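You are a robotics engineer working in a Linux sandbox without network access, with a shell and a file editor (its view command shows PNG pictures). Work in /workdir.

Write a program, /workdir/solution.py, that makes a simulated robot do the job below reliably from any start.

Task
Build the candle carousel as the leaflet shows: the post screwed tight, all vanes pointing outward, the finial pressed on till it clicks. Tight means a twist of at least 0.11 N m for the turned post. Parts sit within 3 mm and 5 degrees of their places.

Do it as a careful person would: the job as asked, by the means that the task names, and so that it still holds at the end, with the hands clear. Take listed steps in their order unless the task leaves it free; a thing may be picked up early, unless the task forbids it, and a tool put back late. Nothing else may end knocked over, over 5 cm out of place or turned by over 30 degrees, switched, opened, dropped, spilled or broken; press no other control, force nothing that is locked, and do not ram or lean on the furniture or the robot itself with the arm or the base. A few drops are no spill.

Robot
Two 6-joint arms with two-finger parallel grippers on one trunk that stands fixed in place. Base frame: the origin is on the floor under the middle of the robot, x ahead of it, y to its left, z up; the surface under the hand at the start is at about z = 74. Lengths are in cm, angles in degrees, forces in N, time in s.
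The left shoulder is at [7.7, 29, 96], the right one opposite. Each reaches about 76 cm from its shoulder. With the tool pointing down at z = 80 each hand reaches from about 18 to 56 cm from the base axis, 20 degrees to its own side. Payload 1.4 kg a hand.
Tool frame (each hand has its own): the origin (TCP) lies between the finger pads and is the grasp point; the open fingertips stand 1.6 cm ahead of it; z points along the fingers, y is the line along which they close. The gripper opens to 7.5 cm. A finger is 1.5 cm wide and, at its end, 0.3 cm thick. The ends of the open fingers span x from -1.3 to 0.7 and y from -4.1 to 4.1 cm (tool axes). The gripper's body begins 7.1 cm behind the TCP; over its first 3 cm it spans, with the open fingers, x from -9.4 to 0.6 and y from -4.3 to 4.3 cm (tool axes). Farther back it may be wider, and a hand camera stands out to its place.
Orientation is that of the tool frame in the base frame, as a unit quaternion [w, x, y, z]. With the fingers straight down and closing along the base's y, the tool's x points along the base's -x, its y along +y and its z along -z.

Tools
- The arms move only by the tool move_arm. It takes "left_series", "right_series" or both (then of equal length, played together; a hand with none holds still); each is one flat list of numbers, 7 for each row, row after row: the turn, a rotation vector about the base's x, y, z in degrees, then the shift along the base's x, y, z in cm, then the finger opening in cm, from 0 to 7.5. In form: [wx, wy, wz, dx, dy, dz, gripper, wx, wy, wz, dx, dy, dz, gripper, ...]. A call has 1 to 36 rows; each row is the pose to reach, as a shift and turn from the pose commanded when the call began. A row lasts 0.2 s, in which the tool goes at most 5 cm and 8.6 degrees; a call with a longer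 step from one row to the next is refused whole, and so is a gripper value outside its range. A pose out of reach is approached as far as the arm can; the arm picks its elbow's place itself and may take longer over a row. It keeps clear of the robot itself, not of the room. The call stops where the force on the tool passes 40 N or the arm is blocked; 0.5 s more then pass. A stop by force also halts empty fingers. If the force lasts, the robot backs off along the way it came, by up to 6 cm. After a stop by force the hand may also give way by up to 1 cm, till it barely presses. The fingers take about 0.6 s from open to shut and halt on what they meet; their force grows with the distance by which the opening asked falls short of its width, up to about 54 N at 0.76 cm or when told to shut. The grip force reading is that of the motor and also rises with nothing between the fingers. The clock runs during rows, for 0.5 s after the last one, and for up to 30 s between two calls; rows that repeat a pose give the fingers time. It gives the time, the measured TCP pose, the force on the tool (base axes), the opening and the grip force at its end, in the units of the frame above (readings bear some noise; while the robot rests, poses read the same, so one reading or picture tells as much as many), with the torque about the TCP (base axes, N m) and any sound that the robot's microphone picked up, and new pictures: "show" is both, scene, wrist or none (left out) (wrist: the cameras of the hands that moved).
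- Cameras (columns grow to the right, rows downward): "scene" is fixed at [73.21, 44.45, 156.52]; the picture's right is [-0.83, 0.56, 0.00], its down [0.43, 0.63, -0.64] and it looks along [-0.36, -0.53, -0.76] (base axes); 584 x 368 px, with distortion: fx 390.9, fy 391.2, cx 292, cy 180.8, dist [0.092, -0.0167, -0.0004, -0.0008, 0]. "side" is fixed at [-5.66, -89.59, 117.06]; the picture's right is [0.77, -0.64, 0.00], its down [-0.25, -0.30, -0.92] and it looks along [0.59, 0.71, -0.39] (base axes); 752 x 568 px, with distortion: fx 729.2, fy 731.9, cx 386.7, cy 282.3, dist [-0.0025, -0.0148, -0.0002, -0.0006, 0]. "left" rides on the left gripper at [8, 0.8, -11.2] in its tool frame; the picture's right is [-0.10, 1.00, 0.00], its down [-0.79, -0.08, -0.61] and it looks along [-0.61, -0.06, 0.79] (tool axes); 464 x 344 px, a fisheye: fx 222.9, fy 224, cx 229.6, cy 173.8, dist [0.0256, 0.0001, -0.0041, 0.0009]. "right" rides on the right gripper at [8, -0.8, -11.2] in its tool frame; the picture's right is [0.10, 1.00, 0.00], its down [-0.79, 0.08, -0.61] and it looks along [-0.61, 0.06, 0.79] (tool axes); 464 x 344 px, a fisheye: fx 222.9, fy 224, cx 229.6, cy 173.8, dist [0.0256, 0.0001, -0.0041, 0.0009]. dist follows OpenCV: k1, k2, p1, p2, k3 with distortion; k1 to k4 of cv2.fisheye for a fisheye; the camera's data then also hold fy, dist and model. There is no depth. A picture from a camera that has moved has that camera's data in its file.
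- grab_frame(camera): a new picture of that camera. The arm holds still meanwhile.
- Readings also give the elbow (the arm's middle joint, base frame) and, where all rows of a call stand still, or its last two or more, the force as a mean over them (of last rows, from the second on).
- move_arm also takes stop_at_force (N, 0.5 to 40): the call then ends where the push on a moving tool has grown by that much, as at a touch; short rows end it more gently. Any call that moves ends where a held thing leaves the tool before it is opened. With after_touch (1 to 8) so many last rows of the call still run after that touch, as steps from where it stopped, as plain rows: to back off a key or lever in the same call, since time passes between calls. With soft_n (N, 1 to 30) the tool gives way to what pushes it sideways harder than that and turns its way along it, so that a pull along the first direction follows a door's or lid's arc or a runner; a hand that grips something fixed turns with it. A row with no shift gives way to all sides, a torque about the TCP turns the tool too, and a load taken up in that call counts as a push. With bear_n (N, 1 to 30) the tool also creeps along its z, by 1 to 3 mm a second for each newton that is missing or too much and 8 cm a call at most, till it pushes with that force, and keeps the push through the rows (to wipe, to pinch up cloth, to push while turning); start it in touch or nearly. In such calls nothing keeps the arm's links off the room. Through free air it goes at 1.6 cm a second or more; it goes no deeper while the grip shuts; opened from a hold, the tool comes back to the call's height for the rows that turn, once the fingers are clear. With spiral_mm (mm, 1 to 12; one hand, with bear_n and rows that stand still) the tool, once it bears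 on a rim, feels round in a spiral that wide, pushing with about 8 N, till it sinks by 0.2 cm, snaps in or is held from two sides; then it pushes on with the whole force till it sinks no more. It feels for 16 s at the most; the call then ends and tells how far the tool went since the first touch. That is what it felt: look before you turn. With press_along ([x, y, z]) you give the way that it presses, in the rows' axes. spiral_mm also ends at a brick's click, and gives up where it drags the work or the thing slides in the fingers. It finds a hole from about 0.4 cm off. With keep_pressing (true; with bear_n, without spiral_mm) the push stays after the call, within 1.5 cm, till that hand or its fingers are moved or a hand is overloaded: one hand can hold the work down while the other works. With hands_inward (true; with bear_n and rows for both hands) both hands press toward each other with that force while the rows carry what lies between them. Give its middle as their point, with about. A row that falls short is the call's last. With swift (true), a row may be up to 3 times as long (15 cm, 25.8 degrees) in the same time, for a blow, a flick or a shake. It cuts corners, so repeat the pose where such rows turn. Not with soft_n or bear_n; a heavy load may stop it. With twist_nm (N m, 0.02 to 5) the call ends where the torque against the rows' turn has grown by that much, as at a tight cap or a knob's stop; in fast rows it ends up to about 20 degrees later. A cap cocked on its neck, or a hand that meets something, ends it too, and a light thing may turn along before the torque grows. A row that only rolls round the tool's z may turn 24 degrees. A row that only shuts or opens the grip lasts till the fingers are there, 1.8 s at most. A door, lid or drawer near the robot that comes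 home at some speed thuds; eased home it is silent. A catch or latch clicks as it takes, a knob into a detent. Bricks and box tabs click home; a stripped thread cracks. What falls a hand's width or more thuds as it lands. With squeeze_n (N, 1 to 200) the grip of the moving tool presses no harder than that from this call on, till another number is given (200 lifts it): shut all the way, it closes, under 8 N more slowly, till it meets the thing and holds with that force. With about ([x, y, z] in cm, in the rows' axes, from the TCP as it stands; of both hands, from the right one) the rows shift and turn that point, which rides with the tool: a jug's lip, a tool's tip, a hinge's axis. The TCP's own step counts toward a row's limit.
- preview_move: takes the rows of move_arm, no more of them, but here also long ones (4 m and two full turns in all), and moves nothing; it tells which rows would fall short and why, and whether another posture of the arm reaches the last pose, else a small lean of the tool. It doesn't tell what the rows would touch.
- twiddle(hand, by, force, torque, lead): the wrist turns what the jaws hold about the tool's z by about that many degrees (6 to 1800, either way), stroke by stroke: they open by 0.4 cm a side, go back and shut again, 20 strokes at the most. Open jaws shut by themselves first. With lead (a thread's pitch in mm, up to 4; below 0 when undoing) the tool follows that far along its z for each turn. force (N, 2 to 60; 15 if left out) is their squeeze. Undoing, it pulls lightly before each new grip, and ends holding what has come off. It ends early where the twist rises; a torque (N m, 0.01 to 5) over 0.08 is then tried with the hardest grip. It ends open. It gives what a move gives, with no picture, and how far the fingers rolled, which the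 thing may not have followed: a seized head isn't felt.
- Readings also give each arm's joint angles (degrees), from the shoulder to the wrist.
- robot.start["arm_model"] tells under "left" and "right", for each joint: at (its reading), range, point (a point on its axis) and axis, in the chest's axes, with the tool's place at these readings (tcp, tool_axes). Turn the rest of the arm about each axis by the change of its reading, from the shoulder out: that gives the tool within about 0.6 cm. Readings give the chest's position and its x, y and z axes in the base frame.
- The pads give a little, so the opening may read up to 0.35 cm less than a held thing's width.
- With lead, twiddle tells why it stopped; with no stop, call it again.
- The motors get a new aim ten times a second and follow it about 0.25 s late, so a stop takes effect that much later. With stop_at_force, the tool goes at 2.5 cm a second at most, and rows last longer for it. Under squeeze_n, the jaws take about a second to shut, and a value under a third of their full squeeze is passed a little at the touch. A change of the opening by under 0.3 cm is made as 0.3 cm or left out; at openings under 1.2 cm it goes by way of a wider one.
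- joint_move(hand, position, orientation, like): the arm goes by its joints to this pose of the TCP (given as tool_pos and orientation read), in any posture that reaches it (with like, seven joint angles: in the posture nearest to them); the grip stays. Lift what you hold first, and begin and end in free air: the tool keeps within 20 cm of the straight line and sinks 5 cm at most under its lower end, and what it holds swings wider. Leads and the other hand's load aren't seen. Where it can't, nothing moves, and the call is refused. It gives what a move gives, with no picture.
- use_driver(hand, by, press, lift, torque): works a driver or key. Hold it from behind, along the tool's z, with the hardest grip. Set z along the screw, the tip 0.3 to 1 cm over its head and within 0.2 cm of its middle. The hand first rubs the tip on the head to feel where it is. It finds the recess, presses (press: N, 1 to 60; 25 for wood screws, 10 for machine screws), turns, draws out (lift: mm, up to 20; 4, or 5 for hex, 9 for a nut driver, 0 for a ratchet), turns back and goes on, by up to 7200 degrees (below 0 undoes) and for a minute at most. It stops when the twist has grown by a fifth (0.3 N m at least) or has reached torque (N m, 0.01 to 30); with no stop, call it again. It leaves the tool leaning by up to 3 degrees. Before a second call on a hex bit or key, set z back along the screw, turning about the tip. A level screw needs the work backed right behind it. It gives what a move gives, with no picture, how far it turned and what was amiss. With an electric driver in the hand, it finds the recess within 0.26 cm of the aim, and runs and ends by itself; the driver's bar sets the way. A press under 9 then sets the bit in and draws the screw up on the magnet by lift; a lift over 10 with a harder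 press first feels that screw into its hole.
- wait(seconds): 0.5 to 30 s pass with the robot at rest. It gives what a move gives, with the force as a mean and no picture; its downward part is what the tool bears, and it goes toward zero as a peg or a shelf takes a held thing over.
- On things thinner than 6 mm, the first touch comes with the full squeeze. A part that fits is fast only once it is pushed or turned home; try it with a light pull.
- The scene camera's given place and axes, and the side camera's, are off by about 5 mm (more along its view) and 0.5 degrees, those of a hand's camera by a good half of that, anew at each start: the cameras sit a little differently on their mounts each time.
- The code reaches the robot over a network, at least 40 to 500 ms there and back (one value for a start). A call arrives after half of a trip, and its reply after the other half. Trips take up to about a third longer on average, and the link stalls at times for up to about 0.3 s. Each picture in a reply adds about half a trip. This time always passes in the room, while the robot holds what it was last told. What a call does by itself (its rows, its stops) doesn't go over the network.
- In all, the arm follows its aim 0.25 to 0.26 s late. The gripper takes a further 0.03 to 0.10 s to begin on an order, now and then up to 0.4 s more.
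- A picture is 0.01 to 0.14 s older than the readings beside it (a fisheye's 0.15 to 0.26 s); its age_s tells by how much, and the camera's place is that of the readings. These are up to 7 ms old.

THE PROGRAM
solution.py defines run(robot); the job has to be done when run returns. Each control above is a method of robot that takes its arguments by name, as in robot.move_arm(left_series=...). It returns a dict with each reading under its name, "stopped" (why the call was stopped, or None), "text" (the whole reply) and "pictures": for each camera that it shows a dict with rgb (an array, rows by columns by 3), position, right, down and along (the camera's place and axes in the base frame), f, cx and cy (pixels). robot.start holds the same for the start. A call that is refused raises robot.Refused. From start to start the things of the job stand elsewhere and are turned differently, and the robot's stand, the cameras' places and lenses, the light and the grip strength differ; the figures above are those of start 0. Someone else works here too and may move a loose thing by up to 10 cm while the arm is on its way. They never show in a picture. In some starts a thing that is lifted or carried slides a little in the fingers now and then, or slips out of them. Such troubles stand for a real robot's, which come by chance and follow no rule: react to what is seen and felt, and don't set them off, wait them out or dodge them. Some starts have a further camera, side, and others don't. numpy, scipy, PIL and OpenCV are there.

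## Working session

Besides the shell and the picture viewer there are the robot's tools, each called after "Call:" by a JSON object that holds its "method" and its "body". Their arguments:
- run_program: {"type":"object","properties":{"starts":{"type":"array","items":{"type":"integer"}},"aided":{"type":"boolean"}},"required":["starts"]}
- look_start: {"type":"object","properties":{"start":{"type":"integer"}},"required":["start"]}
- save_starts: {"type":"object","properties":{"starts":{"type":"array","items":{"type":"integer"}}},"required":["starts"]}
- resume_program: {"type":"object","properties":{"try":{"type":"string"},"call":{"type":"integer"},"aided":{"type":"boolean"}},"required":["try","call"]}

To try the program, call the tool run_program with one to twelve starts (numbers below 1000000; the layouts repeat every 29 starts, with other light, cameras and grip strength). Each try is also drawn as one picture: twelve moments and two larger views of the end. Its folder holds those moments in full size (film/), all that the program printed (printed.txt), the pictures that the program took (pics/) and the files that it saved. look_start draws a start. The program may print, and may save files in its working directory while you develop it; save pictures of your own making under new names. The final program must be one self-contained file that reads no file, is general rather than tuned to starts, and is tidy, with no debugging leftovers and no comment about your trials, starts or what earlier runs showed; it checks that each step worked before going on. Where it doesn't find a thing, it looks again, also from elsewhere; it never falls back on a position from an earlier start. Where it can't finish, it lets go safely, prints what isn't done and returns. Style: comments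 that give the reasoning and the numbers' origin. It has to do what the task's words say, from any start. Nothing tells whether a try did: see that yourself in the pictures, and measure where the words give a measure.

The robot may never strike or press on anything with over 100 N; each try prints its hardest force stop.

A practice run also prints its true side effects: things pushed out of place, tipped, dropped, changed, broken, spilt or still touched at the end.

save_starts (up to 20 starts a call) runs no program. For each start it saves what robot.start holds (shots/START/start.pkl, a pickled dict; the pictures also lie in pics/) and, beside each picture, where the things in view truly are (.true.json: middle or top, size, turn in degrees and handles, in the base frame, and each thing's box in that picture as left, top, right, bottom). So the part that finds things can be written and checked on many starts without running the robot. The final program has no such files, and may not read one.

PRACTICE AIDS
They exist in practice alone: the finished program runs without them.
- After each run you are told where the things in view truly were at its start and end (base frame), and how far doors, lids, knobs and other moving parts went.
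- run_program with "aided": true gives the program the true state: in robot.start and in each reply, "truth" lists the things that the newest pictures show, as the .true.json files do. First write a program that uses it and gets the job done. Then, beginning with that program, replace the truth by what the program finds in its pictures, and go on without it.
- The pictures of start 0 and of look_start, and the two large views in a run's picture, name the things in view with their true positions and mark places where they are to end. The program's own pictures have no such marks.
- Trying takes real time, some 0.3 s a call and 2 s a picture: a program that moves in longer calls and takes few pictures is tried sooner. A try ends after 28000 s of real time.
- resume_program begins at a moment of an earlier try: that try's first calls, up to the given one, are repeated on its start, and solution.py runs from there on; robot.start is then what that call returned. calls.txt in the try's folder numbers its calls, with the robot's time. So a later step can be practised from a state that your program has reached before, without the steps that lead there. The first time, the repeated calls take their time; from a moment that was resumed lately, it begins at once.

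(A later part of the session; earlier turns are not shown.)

```bash
cd /workdir && cat src/40_shapes.py src/50_vision.py
```

```text
# ---------------------------------------------------------------------------------------------
# The parts' shapes. Their sizes were measured by fitting these models to many calibrated pictures.
# ---------------------------------------------------------------------------------------------

SMOOTH, CREASE, RIM = range(3)      # a smooth edge shows only as an outline; a rim is a hole's


class Shape:
    """Edges to look for in pictures, convex solids, and points on the skin."""

    def __init__(self, spacing=0.3):
        self.spacing, self.edges, self.clouds = spacing, [], []

    def edge(self, points, along, face, other_face, sharp):
        self.edges.append(np.hstack(np.broadcast_arrays(points, along, face, other_face)
                                    + (np.full((len(points), 1), sharp),)))

    def ring(self, centre, radius, face, other_face, sharp):
        """A circle round z; its two faces' normals are given as (outward, upward)."""
        out = circle(1, 0, max(12, int(2 * np.pi * radius / self.spacing)), 0.5)
        self.edge(centre + radius * out, np.cross(UP, out), face[0] * out + face[1] * UP,
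                  other_face[0] * out + other_face[1] * UP, sharp)
        return self

    def turned(self, *profile):
        """A body of revolution from its (radius, z) profile, bottom to top."""
        profile = np.array(profile, float)
        rise = np.diff(profile, axis=0)
        face = unit(np.c_[rise[:, 1], -rise[:, 0]])
        for k in range(1, len(rise)):
            self.ring(profile[k, 1] * UP, profile[k, 0], face[k - 1], face[k], int(face[k - 1] @ face[k] < 0.7))
        for k in np.flatnonzero(rise[:, 1] > 0.01):
            count = max(1, int(norm(rise[k]) / self.spacing))
            for part in (np.arange(count) + 0.5) / count:
                self.edge(circle(*(profile[k] + part * rise[k]), 32), circle(*unit(rise[k]), 32),
                          circle(*face[k], 32, -0.5), circle(*face[k], 32, 0.5), SMOOTH)
            self.clouds.append(np.vstack([circle(*profile[k]), circle(*profile[k + 1])]))
        return self

    def prism(self, corners, z0, z1, T=np.eye(4)):
        """A convex outline, counter-clockwise, raised from z0 to z1 and then moved by T."""
        corners = np.c_[corners, np.zeros(len(corners))] @ T[:3, :3].T + T[:3, 3]
        up, sides = T[:3, 2], np.roll(corners, -1, 0) - corners
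        faces, thick = unit(np.cross(sides, up)), z1 - z0 > 0.5
        for k, side in enumerate(sides):
            count = max(2, int(norm(side) / self.spacing))
            line = corners[k] + (np.arange(count)[:, None] + 0.5) / count * side
            self.edge(line + z0 * up, unit(side), faces[k], -up, int(thick))
            self.edge(line + z1 * up, unit(side), faces[k], up, int(thick))
            if thick:
                heights = z0 + (np.arange(4)[:, None] + 0.5) / 4 * (z1 - z0)
                self.edge(corners[k] + heights * up, up, faces[k - 1], faces[k], CREASE)
        self.clouds.append(np.vstack([corners + z0 * up, corners + z1 * up]))
        return self

    def block(self, half_x, half_y, z0, z1, T=np.eye(4)):
        return self.prism([(-half_x, -half_y), (half_x, -half_y), (half_x, half_y), (-half_x, half_y)], z0, z1, T)

    def round_holes(self, poses, radius):
        for T in poses:
            self.ring(T[:3, 3], radius, (0, 1), (-1, 0), RIM)
        return self

    def square_holes(self, poses, half):
        for T in (poses[:, None] @ turn(Z, [0, 90, 180, 270])).reshape(-1, 4, 4):
            self.edge(moved(T, box((half,), (-half / 2, 0, half / 2), (0,))), T[:3, 1], UP, -T[:3, 0], RIM)
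        return self

    def done(self, steel_from=np.inf):
        edges = np.vstack(self.edges)
        self.points, self.along, self.face, self.other_face = np.split(edges[:, :12], 4, axis=1)
        self.sharp = edges[:, 12].astype(int)
        self.solids = Solids.around(*self.clouds)
        _, one_per_cell = np.unique(np.round(self.points / 0.6), axis=0, return_index=True)
        self.skin = spheres(self.points[one_per_cell])
        self.middle = (self.points.min(0) + self.points.max(0)) / 2
        self.size = norm(self.points - self.middle).max()
        halo = self.points + 0.8 * unit(self.face + self.other_face)
        self.halo = spread(halo[self.solids.clearance(spheres(halo)[:, None]) > 0.55], 50)
        self.marks = spread(self.points[self.points[:, 2] < steel_from], 40)     # steel mirrors the mat
        return self


BASE_TOP, STUD_TOP, POST_SHOULDER, POST_TIP = 1.7, 3.0, 14.17, 16.76
HUB_TOP, HUB_BOSS, HUB_PIN, PEG = 1.8, 3.9, 4.75, 1.43
DISH, CUP_FLOOR, CUP_TOP = 1.12, 1.4, 3.25
BASE_HOLES = turn(Z, 45 + 90 * np.arange(4)) @ shift(7.2, 0, BASE_TOP)
HUB_HOLES = turn(Z, 60 * np.arange(6)) @ shift(3.1, 0, HUB_TOP)
DROOP = shift(z=0.1) @ turn(Y, 2.7)     # how a vane rests in its hole
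# A vane's origin is the top of its peg, its x runs along the blade, which is pitched about x.
BLADE = shift(z=0.83) @ turn(X, 31.5)
BLADE_OUTLINE = [(0.69, -0.52), (6.58, -2.07), (7.77, -1.48), (8.27, 0), (7.77, 1.48), (6.58, 2.07), (0.69, 0.52)]
# The bench's origin is the middle of its front edge. Three racks are screwed to it.
BENCH_DEPTH, BENCH_HALF_WIDTH = 66.9, 64.8
RACKS = ((shift(10.8, -28.8), 1.8, 15.0, 2.1), (shift(10.8, 28.8), 2.0, 13.5, 1.5), (shift(19.8, 28.8), 1.8, 13.5, 2.1))
VANE_RACK_HOLES = shift(10.8, -28.8 + 5.2 * (np.arange(6) - 2.5), 2.1)
SOCKET_RACK_HOLES = shift(10.8, 28.8 + 7.2 * (np.arange(4) - 1.5), 1.5)
TAPER_RACK_SEATS = shift(19.81, 28.79 + 7.21 * (np.arange(4) - 1.5), 0.6)
# What must only be kept clear of: the goods along the bench's back, the walls behind and left of
# it, and the leaflet, which leans back on a stand (its origin is the middle of its foot).
WALLS = Solids.around(box((54, 70), (-70, 70), (0, 13)), box((BENCH_DEPTH, 90), (-80, 80), (0, 90)),
                      box((-40, 90), (BENCH_HALF_WIDTH + 3, 90), (0, 90)))
LEAFLET_HALF_WIDTH = 21.2
LEAFLET = Solids.around(np.vstack([box((0, 20.6), (-21.5, 21.5), (0,)), box((16.3,), (-21.5, 21.5), (28,))]))


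def bench_shape():
    shape = Shape(0.7)
    for T, half_x, half_y, height in RACKS:
        shape.block(half_x, half_y, 0, height, T)
    front = box((0,), np.linspace(-60, 60, 100), (0,))
    shape.edge(front, np.eye(3)[Y], UP, unit([0.01, 0, -1]), SMOOTH)
    return shape.square_holes(VANE_RACK_HOLES, 0.54).round_holes(SOCKET_RACK_HOLES, 1.02).done()


SHAPES = {
    "bench": bench_shape(),
    "base": Shape(0.5).turned((0, 0), (9.5, 0), (9.5, BASE_TOP), (0, BASE_TOP))
                      .turned((0.23, BASE_TOP), (0.23, STUD_TOP), (0, STUD_TOP)).round_holes(BASE_HOLES, 0.92).done(1.8),
    "hub": Shape().turned((0, 0), (4.2, 0), (4.2, HUB_TOP), (1.19, HUB_TOP), (1.19, HUB_BOSS), (0.38, HUB_BOSS),
                          (0.38, HUB_PIN), (0, HUB_PIN)).square_holes(HUB_HOLES, 0.54).done(),
    "post": Shape().turned((0, 0), (2.09, 0), (2.09, 1.42), (0.88, 3.01), (1.31, 4.93), (1.32, 11.15), (0.99, 12.33),
                           (1.07, 13.4), (0.23, POST_SHOULDER), (0.22, POST_TIP), (0, POST_TIP)).done(14),
    "vane": Shape().block(0.69, 0.59, 0, 1.72).block(0.47, 0.47, -PEG, 0).prism(BLADE_OUTLINE, -0.1, 0.1, BLADE).done(),
    "socket": Shape().turned((0, 0), (0.85, 0), (0.85, DISH), (1.75, DISH), (1.87, 1.32), (0.88, 1.2), (0.88, 3.05),
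                             (0.93, CUP_TOP), (0, CUP_TOP)).round_holes([shift(z=CUP_TOP)], 0.78).done(),
    "taper": Shape().turned((0, 0), (0.68, 0), (0.68, 5.55), (0.47, 6.4), (0.12, 6.75), (0, 6.75)).done(),
    "finial": Shape().turned((0, 0), (1.05, 0), (1.1, 0.8), (1.14, 1.5), (0.93, 2.3), (0.52, 3.3), (0.06, 4.0),
                             (0, 4.0)).done(),
}
COUNTS = {"base": 1, "hub": 1, "post": 1, "taper": 4, "socket": 4, "finial": 1, "vane": 6}
# How parts come to lie on the bench top, as the pictures show them.
LIES = {"vane": shift(z=0.69) @ turn(Y, -8) @ turn(X, -82.5), "post": shift(z=2.08) @ turn(Y, 95),
        "finial": shift(z=1.45) @ turn(Y, 101), "taper": shift(z=0.68) @ turn(Y, 90)}
# Halfway stops for righting what has been overturned. The hub is let go aslant, and falls flat.
TIPPED = {"socket": (shift(z=0.67) @ turn(Y, 52), shift(z=2.25) @ turn(Y, 116)), "hub": (shift(z=2.3) @ turn(Y, 33),)}


# Doubts about a pose: tilts and turn in degrees, shifts in cm. In a grip (tool axes) the pads
# settle one shift and two turns; the rest can slide.
STANDING, LYING = np.array([0.03, 0.03, 8, 0.5, 0.5, 0.004]), np.array([6, 6, 8, 0.5, 0.5, 0.3])
GRIPPED, GAUGED = np.array([0.8, 6, 0.8, 0.25, 0.012, 0.25]), np.array([0.2, 0.3, 0.2, 0.01, 0.005, 0.01])
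CARRIED = np.array([0.8, 1, 0.8, 0.05, 0.012, 0.05])    # for the hand's own camera, which sees no depth
SEATED = np.array([0.6, 0.6, 0.6, 0.06, 0.06, 0.06])


class Thing:
    def __init__(self, kind, pose):
        self.kind, self.shape, self.pose = kind, SHAPES[kind], pose
        self.in_hand = None     # its pose in the tool frame while a hand holds it
        self.host, self.seat = None, None   # what it is fitted to, and its pose in that one's frame
        self.anchor = None      # where a grip, seat or rack should have it; repeated fits can't stray from that
        self.tries = 0          # how often handling it has failed

    @property
    def middle(self):
        return moved(self.pose, self.shape.middle[None])[0]

    @property
    def tilt(self):
        return angle(self.pose[:3, 2], UP)

    @property
    def doubt(self):
        """How far it may be from where it is thought to be, as six spreads (see adjust)."""
        if self.in_hand is not None:       # the finial is round both ways, so the pads don't square it up
            return GRIPPED * ((8, 1, 8, 1, 2, 1) if self.kind == "finial" else 1)
        if self.host or self.anchor is not None:       # the hub is free to spin, and vanes rattle
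            return SEATED * {"hub": (2, 2, 12, 1, 1, 1), "vane": (3, 3, 3, 2, 2, 2)}.get(self.kind, (2, 2, 2, 1.5, 1.5, 1))
        return STANDING if self.tilt < 1 and abs(self.pose[2, 3] - TABLE) < 0.1 else LYING

    def other_guesses(self):
        """Where else it may have got to, each as a list of (thing, attribute, value)."""
        if self.in_hand is not None:        # swung about the pads' middle, and slid or sunk between them
            sunk = np.outer((0.8, 1.3, 1.8), -(self.pose @ inverse(self.in_hand))[2, 0:3:2])
            slid = [shift(x, 0, 1 + z) @ turn(Y, swing) @ shift(z=-1) @ self.in_hand for swing in (0, 12, -12, 25, -25)
                    for x, z in ((0, 0), (0.5, 0), (-0.5, 0), (0, 0.5), (0, 1.0), *sunk)]
            return [[(self, "in_hand", T), (self, "anchor", T)] for T in slid]
        if self.host:
            return [[(hub, "seat", hub.seat @ turn(Z, spin))] for hub in self.line() if hub.kind == "hub"
                    for spin in (3, -3, 7, -7, 12, -12, 18, -18, 26, -26)]
        middle = shift(*self.middle)
        return [[(self, "pose", shift(x, y) @ middle @ turn(Z, yaw) @ inverse(middle) @ self.pose)]
                for x, y, yaw in zip(*grid((-1, 0, 1), (-1, 0, 1), (-12, 12))) if self.anchor is None]

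    def solids(self):
        return self.shape.solids.at(self.pose)

    def line(self):
        """Itself, what it is fitted to, and so on down."""
        return [self] + (self.host.line() if self.host else [])


class Bench(Thing):
    leaflet = None      # its pose in the bench's frame

    def furniture(self):
        return Solids.join([WALLS, LEAFLET.at(self.leaflet)]).at(self.pose)

    def height_of(self, thing):
        """How high a thing's lowest point is over the bench top; what hangs over the edge doesn't count."""
        points = moved(inverse(self.pose) @ thing.pose, thing.shape.points)
        return points[points[:, 0] > 0, 2].min(initial=np.inf)


def carry_along(things):
    """Let fitted parts follow their hosts."""
    for thing in sorted(things, key=lambda t: len(t.line())):
        if thing.host:
            thing.pose = thing.host.pose @ thing.seat


# ---------------------------------------------------------------------------------------------
# Seeing: the shapes' edges are laid over the hand cameras' pictures and shifted till they fit.
# ---------------------------------------------------------------------------------------------

# How far a camera may be from where the calibrated arm puts it, in degrees and cm.
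CAMERA_DOUBT = np.array([0.15, 0.15, 0.15, 0.08, 0.08, 0.08])


class View:
    """One picture of a hand camera, with the state of the robot when it was taken."""

    def __init__(self, picture, arm, other_arm):
        self.image = cv2.GaussianBlur(np.ascontiguousarray(picture["rgb"][..., :3]), (0, 0), 0.6)
        self.focal = np.array([picture["f"], picture.get("fy", picture["f"])])
        self.centre, self.dist = np.array([picture["cx"], picture["cy"]]), np.array(picture["dist"], float)
        self.arm, self.read, self.play, self.gap = arm, arm.read.copy(), arm.play.copy(), arm.gap
        self.fix, self.slip = arm.fix, np.zeros(6)
        self.place()
        robot = Solids.join([arm.solids(camera=False, margin=0), other_arm.solids(margin=0), TRUNK])
        self.robot = robot.at(inverse(arm.pose @ arm.camera))

    def place(self):
        self.model = self.fix @ self.arm.camera_for(self.read, self.play, self.arm.errors)
        self.pose = self.model @ motion(self.slip)

    def project(self, P):
        """Pixels for points in the camera's frame (OpenCV's fisheye model)."""
        r = np.hypot(P[..., 0], P[..., 1]) + 1e-9
        t = np.arctan2(r, P[..., 2])
        t2, k = np.minimum(t * t, 2.5), self.dist
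        bend = t * (1 + t2 * (k[0] + t2 * (k[1] + t2 * (k[2] + t2 * k[3]))))
        return P[..., :2] * (bend / r)[..., None] * self.focal + self.centre

    def framed(self, P, uv, margin=4):
        """Whether points lie in the picture and in the lens' sharp circle, 66 degrees round."""
        size = np.array(self.image.shape[1::-1])
        return ((uv > margin) & (uv < size - 1 - margin)).all(-1) & (P[..., 2] > (0.39 + margin / 300) * norm(P))

    def sample(self, uv):
        """Colours at pixels (rows, columns, 2)."""
        uv = uv.astype(np.float32)
        return cv2.remap(self.image, uv[..., 0], uv[..., 1], cv2.INTER_LINEAR,
                         borderMode=cv2.BORDER_REPLICATE).astype(np.float32)

    def colours(self, points):
        """The colours at points of the room, and whether each is in the picture, clear of the robot."""
        P = moved(inverse(self.pose), points)
        uv = self.project(P)
        seen = self.framed(P, uv)
        seen[seen] = ~self.robot.hide(P[seen], np.zeros(3))
        pixel = np.where(seen[:, None], uv + 0.5, 0).astype(int)
        return self.image[pixel[:, 1], pixel[:, 0]].astype(np.float32), seen

    def open_mat(self):
        """For each pixel, how many pixels off the nearest one is that doesn't show the mat."""
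        rgb = self.image.astype(np.float32)
        mat = cv2.morphologyEx(is_mat(rgb).astype(np.uint8), cv2.MORPH_CLOSE, np.ones((2, 2), np.uint8))
        # A blade seen edge-on blends with the mat, but shows as a thin line that is warmer.
        mat[cv2.morphologyEx(cv2.GaussianBlur(warmth(rgb), (0, 0), 0.7), cv2.MORPH_TOPHAT, np.ones((5, 5))) > 0.04] = 0
        across, down = np.radians(grid(np.arange(-70, 71, 1.5), np.arange(-54, 55, 1.5)))
        off = np.hypot(across, down)
        rays = 150 * np.c_[np.sinc(off / np.pi) * across, np.sinc(off / np.pi) * down, np.cos(off)]
        for u, v in self.project(rays[self.robot.hide(rays, np.zeros(3))]):    # black plastic can look blue
            cv2.circle(mat, (int(u), int(v)), 9, 0, -1)
        return cv2.distanceTransform(mat, cv2.DIST_L2, 3)

    def outline(self, thing, scene):
        """The thing's visible edges: their points (camera frame), pixels, outward normals, and
        which of them lie on its outline."""
        shape, A = thing.shape, inverse(self.pose) @ thing.pose
        sight = unit(inverse(A)[:3, 3] - shape.points)
        a, b = (sight * shape.face).sum(1), (sight * shape.other_face).sum(1)
        outer = (a * b < 0) & (shape.sharp != RIM)
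        k = np.flatnonzero(outer | ((shape.sharp == CREASE) & (a > 0.1) & (b > 0.1)) | ((shape.sharp == RIM) & (a > 0.3)))
        P = moved(A, shape.points[k] + 0.04 * sight[k])
        uv = self.project(P)
        keep = self.framed(P, uv)
        keep[keep] = ~self.robot.hide(P[keep], np.zeros(3))
        keep[keep] = ~scene.hide(moved(self.pose, P[keep]), self.pose[:3, 3])
        k, P, uv = k[keep], P[keep], uv[keep]
        along = unit(self.project(P + 0.02 * shape.along[k] @ A[:3, :3].T) - uv)
        normal = np.c_[along[:, 1], -along[:, 0]]
        outward = self.project(P + 0.02 * unit(shape.face[k] + shape.other_face[k]) @ A[:3, :3].T) - uv
        return P, uv, normal * np.where((normal * outward).sum(1) < 0, -1, 1)[:, None], outer[k]

    def edges(self, uv, normal, outer, reach, red=False):
        """How far along each normal the picture's edge lies, and how clear it is (0 to 1).

        Beyond 3 pixels the nearest edge is often a wrong one, so the outline is first shifted as a
        whole to where it meets most."""
        steps = np.arange(-reach - 2, reach + 3)
        line = uv[:, None] + normal[:, None] * steps[:, None]
        aside = 0.8 * np.c_[normal[:, 1], -normal[:, 0]][:, None]
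        a, b = self.sample(line + aside), self.sample(line - aside)
        colour = (a + b) / 2
        step = norm(colour[:, 2:] - colour[:, :-2])
        clear = np.maximum(step - norm(a - b)[:, 1:-1] - 3, 0)[:, 1:-1]
        clear = clear / (clear + 10) * ~(outer[:, None] & is_mat(colour[:, :-4]) & is_mat(colour[:, 1:-3]))
        if red:     # nothing else is red, so a taper's outline can be told from all edges near it
            inside, outside = redness(colour[:, :-4]), redness(colour[:, 4:])
            clear = np.maximum(clear, 0.5) * np.clip((inside - np.maximum(outside, 0.2) - 0.04) / 0.08, 0, 1) * outer[:, None]
            step = np.maximum(redness(colour[:, :-2]) - redness(colour[:, 2:]), 0) * step
        steps, rows, expected = steps[2:-2], np.arange(len(uv)), np.zeros(len(uv))
        if reach > 3:
            moves = np.stack(grid(steps, steps), -1)
            moves = moves[norm(moves) <= reach]
            met = clear[rows, np.rint(moves @ normal.T).astype(int) + reach].mean(1)
            expected = normal @ moves[np.argmax(met * (1 - 0.25 * (norm(moves) / reach) ** 2))]
        peak = (step[:, 1:-1] >= step[:, :-2]) & (step[:, 1:-1] >= step[:, 2:])
        score = clear * peak * np.exp(-0.5 * ((steps - expected[:, None]) / min(2.0, reach / 2)) ** 2)
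        k = score.argmax(1)
        before, at, after = step[rows, k], step[rows, k + 1], step[rows, k + 2]
        offset = steps[k] + np.clip(0.5 * (before - after) / np.minimum(before - 2 * at + after, -1e-6), -0.5, 0.5)
        agrees = 1 / (1 + ((offset - expected) / min(2.0, reach / 2.5)) ** 2) ** 2
        return offset, (clear * peak)[rows, k], agrees

    def slopes(self, P, normal):
        """Pixels along the normals for each cm that the points move (camera frame)."""
        uv = self.project(P)
        return np.stack([((self.project(P + 1e-3 * e) - uv) * normal).sum(1) * 1e3 for e in np.eye(3)], 1)


def warmth(rgb):
    return (rgb[..., 0] - rgb[..., 2]) / (rgb[..., 0] + rgb[..., 2] + 15)


def is_mat(rgb):
    """The bench's mat is blue and all the parts are warm; this holds in shade and under a colour cast."""
    return warmth(rgb) < -0.06


def redness(rgb):
    """About 0.5 on a taper, and 0.2 at most on wood and brass."""
    return (rgb[..., 0] - rgb[..., 1]) / (rgb[..., 0] + rgb[..., 1] + 6)


def twist_slopes(F, points, slopes):
    """How the edges move for a small motion() in the frame F."""
    local = slopes @ F[:3, :3]
    return np.c_[np.radians(np.cross(moved(inverse(F), points), local)), local]


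def support(views, thing, scene):
    """The share of a thing's visible edges that the pictures bear out, and how many there are."""
    found = total = 0
    for view in views:
        _, uv, normal, outer = view.outline(thing, scene)
        if len(uv):
            offset, clear, _ = view.edges(uv, normal, outer, 2, thing.kind == "taper")
            weight = np.where(outer, 1.0, 0.4)      # a crease shows only in a favourable light
            found += (weight * np.minimum(clear * 2.5, 1) * np.exp(-0.5 * (offset / 0.9) ** 2)).sum()
            total += weight.sum()
    return found / max(total, 1e-9), total


def adjust(views, doubts, things, reaches, landmarks=(), beliefs=None, camera_doubt=CAMERA_DOUBT):
    """Fit the poses of the things in doubts, and the cameras' own, to the pictures' edges.

    doubts gives each such thing's six spreads; landmarks count as known; things may hide others.
    With beliefs, {arm: (mean, information)}, the arms' errors are fitted too; with no camera_doubt
    the cameras stay as they are. Each of the reaches is one round's search range in pixels."""
    free, arms = list(doubts), list(beliefs or ())
    first = 6 * (len(views) + len(free))
    holder = {view.arm.held: k for k, view in enumerate(views) if view.arm.held is not None}
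    # A held thing moves in the tool's frame, a fitted one in its host's, any other in the room's.
    kept_as = {t: "in_hand" if t in holder else "seat" if t.host else "pose" for t in free}
    start = {t: getattr(t, kept_as[t]) if t.anchor is None else t.anchor for t in free}
    pivot = {t: np.eye(4) if t in holder else shift(*moved(start[t], t.shape.middle[None])[0]) for t in free}
    state = np.reshape([numbers(inverse(pivot[t]) @ getattr(t, kept_as[t]) @ inverse(start[t]) @ pivot[t])
                        for t in free], (-1, 6))

    def place():
        for view in views:
            view.place()
        for t, x in zip(free, state):
            setattr(t, kept_as[t], pivot[t] @ motion(x) @ inverse(pivot[t]) @ start[t])
        for t, k in holder.items():
            t.pose = views[k].pose @ inverse(views[k].arm.camera) @ t.in_hand
        carry_along(things)

    place()
    for reach in reaches:
        H = np.zeros((first + 30 * len(arms),) * 2)
        g = np.zeros(len(H))
        scene = Solids.join(t.solids() for t in things)
        for k, view in enumerate(views):
            own = 6 * k + np.arange(6)
            if view.arm in arms:
                nudged = view.fix @ view.arm.camera_for(view.read, view.play, view.arm.errors + 1e-3 * np.eye(30))
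                chain = numbers(inverse(view.model) @ nudged).T * 1e3
            outlines = {t: view.outline(t, scene) for t in free + list(landmarks)
                        if t.shape.size > 6 or angle(t.middle - view.pose[:3, 3], view.pose[:3, 2]) < 75}
            for t, (P, uv, normal, outer) in outlines.items():
                if len(P) < 6:
                    continue
                offset, clear, agrees = view.edges(uv, normal, outer, reach, t.kind == "taper")
                # Half a pixel of noise; neighbours along an edge err alike, so many count as few.
                weight = clear * agrees * min(1, (80 if t.shape.size > 8 else 40) / len(P)) / 0.5 ** 2
                for rival in (r for r in outlines if (r in holder) != (t in holder) and len(outlines[r][0])):
                    # Where a held part's edge runs close by another, the two are easily mixed up.
                    close = (cdist(uv, outlines[rival][1]) < 4.5) & (np.abs(normal @ outlines[rival][2].T) > 0.8)
                    weight[close.any(1)] *= 0.05
                points, slopes = moved(view.pose, P), view.slopes(P, normal) @ view.pose[:3, :3].T
                blocks = [(own, -twist_slopes(view.pose, points, slopes))]
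                if view.arm in arms:
                    blocks.append((first + 30 * arms.index(view.arm) + np.arange(30), blocks[0][1] @ chain))
                if t in holder:
                    blocks.append((6 * holder[t] + np.arange(6), twist_slopes(views[holder[t]].pose, points, slopes)))
                for mover in (m for m in t.line() if m in doubts):
                    F = mover.pose @ inverse(getattr(mover, kept_as[mover])) @ pivot[mover]
                    blocks.append((6 * (len(views) + free.index(mover)) + np.arange(6), twist_slopes(F, points, slopes)))
                index, J = np.concatenate([b[0] for b in blocks]), np.hstack([b[1] for b in blocks])
                # Blur and light swell or shrink an outline by some 0.4 pixels, which says nothing of
                # the distance; so that share of the misfit is taken out.
                swell = weight * outer / np.sqrt(weight @ outer + 0.4 ** -2)
                np.add.at(H, np.ix_(index, index), J.T @ (J * weight[:, None]) - np.outer(swell @ J, swell @ J))
                np.add.at(g, index, J.T @ (weight * offset - swell * (swell @ offset)))
        now = np.concatenate([view.slip for view in views] + list(state))
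        if camera_doubt is None:
            now[:6 * len(views)] = 0
        spreads = [np.full(6, 1e-5) if camera_doubt is None else camera_doubt] * len(views)
        firm = np.concatenate(spreads + [doubts[t] for t in free]) ** -2.0
        firm /= 1 + (now ** 2 * firm) / 16      # a belief that proves far off is given up by degrees
        H[np.arange(first), np.arange(first)] += firm
        g[:first] -= firm * now
        for k, arm in enumerate(arms):
            part = slice(first + 30 * k, first + 30 * k + 30)
            H[part, part] += beliefs[arm][1]
            g[part] -= beliefs[arm][1] @ (arm.errors - beliefs[arm][0])
        step = np.linalg.solve(H, g)
        for k, view in enumerate(views):
            view.slip = view.slip + step[6 * k:6 * k + 6]
        state += step[6 * len(views):first].reshape(len(free), 6)
        for k, arm in enumerate(arms):
            arm.errors = arm.errors + step[first + 30 * k:first + 30 * k + 30]
        place()


def seat_from_fingers(views):
    """How the camera sits on its hand, from the outline of the dark fingers in its pictures.

    Returns a belief about the arm's errors, as a mean and an information matrix."""
    outer = [(0.63, 0.17, 1.51), (0.63, 0.67, -1.27), (0.63, 2.13, -4.8)]
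    inner = [(-0.69, 0, 1.51), (-1.84, 0, 0.23), (-4.03, 0, -3.2)]
    lines = [(*pair, 10, (0, 1, 0)) for pair in zip(outer, outer[1:])] + [((0.56, 0.05, 1.51), (0.56, 0.2, 1.51), 3, UP)]
    lines += [(*pair, 9, (-1, 0, 0)) for pair in zip(inner, inner[1:])]
    model = np.array([(np.add(a, part * np.subtract(b, a)), unit(np.subtract(b, a)), out)
                      for a, b, count, out in lines for part in (np.arange(count) + 0.5) / count])
    seat, prior = np.zeros(6), np.diag(ERROR_SPREAD[SEAT] ** -2.0)
    for reach in (18, 18, 18, 18, 8, 8, 8, 4, 4, 4):
        H, g = prior.copy(), -prior @ seat
        for view in views:
            edge = model + np.array([[0, view.gap / 2, 0], [0, 0, 0], [0, 0, 0]])
            edge = np.vstack([edge, edge * [1, -1, 1]])
            A = inverse(view.arm.mount @ motion(seat))
            P = moved(A, edge[:, 0])
            uv = view.project(P)
            along, out = (view.project(P + 0.02 * edge[:, k] @ A[:3, :3].T) - uv for k in (1, 2))
            normal = unit(np.c_[along[:, 1], -along[:, 0]])
            normal *= np.sign((normal * out).sum(1))[:, None]
            steps, rows = np.arange(-reach, reach + 1), np.arange(len(P))
            colour = view.sample(uv[:, None] + normal[:, None] * np.arange(-reach - 4, reach + 5)[:, None])
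            light, tinted = colour.max(2), np.ptp(colour, axis=2) > 14
            rise = light[:, 2:] - light[:, :-2]
            fits = (rise[:, 3:-3] >= np.maximum(rise[:, 2:-4], rise[:, 4:-2])) & ~tinted[:, :-8] & tinted[:, 8:]
            score = (fits & (light[:, :-8] < 100)) * np.clip(rise[:, 3:-3], 0, 40) * np.exp(-(steps / reach) ** 2 * 1.5)
            k = score.argmax(1)
            before, at, after = rise[rows, k + 2], rise[rows, k + 3], rise[rows, k + 4]
            offset = steps[k] + np.clip(0.5 * (before - after) / np.minimum(before - 2 * at + after, -1e-6), -0.5, 0.5)
            weight = (score.max(1) > 0) * np.clip((at - 8) / 15, 0, 1) / (1 + (offset * 3 / reach) ** 2) ** 2
            weight /= 0.3 ** 2 * len(views)
            J = -twist_slopes(np.eye(4), P, view.slopes(P, normal))
            H += J.T @ (J * weight[:, None])
            g += J.T @ (weight * offset)
        seat += np.linalg.solve(H, g)
    mean, information = USUAL_ERRORS.copy(), np.diag(ERROR_SPREAD ** -2.0)
    mean[SEAT], information[SEAT, SEAT] = seat, H
    return mean, information
```

```bash
cd /workdir && rm -rf v/src040 && cp -r src v/src040; df -h /workdir | tail -1
```

```text
/dev/vda        252G   11G   71G  13% /
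```

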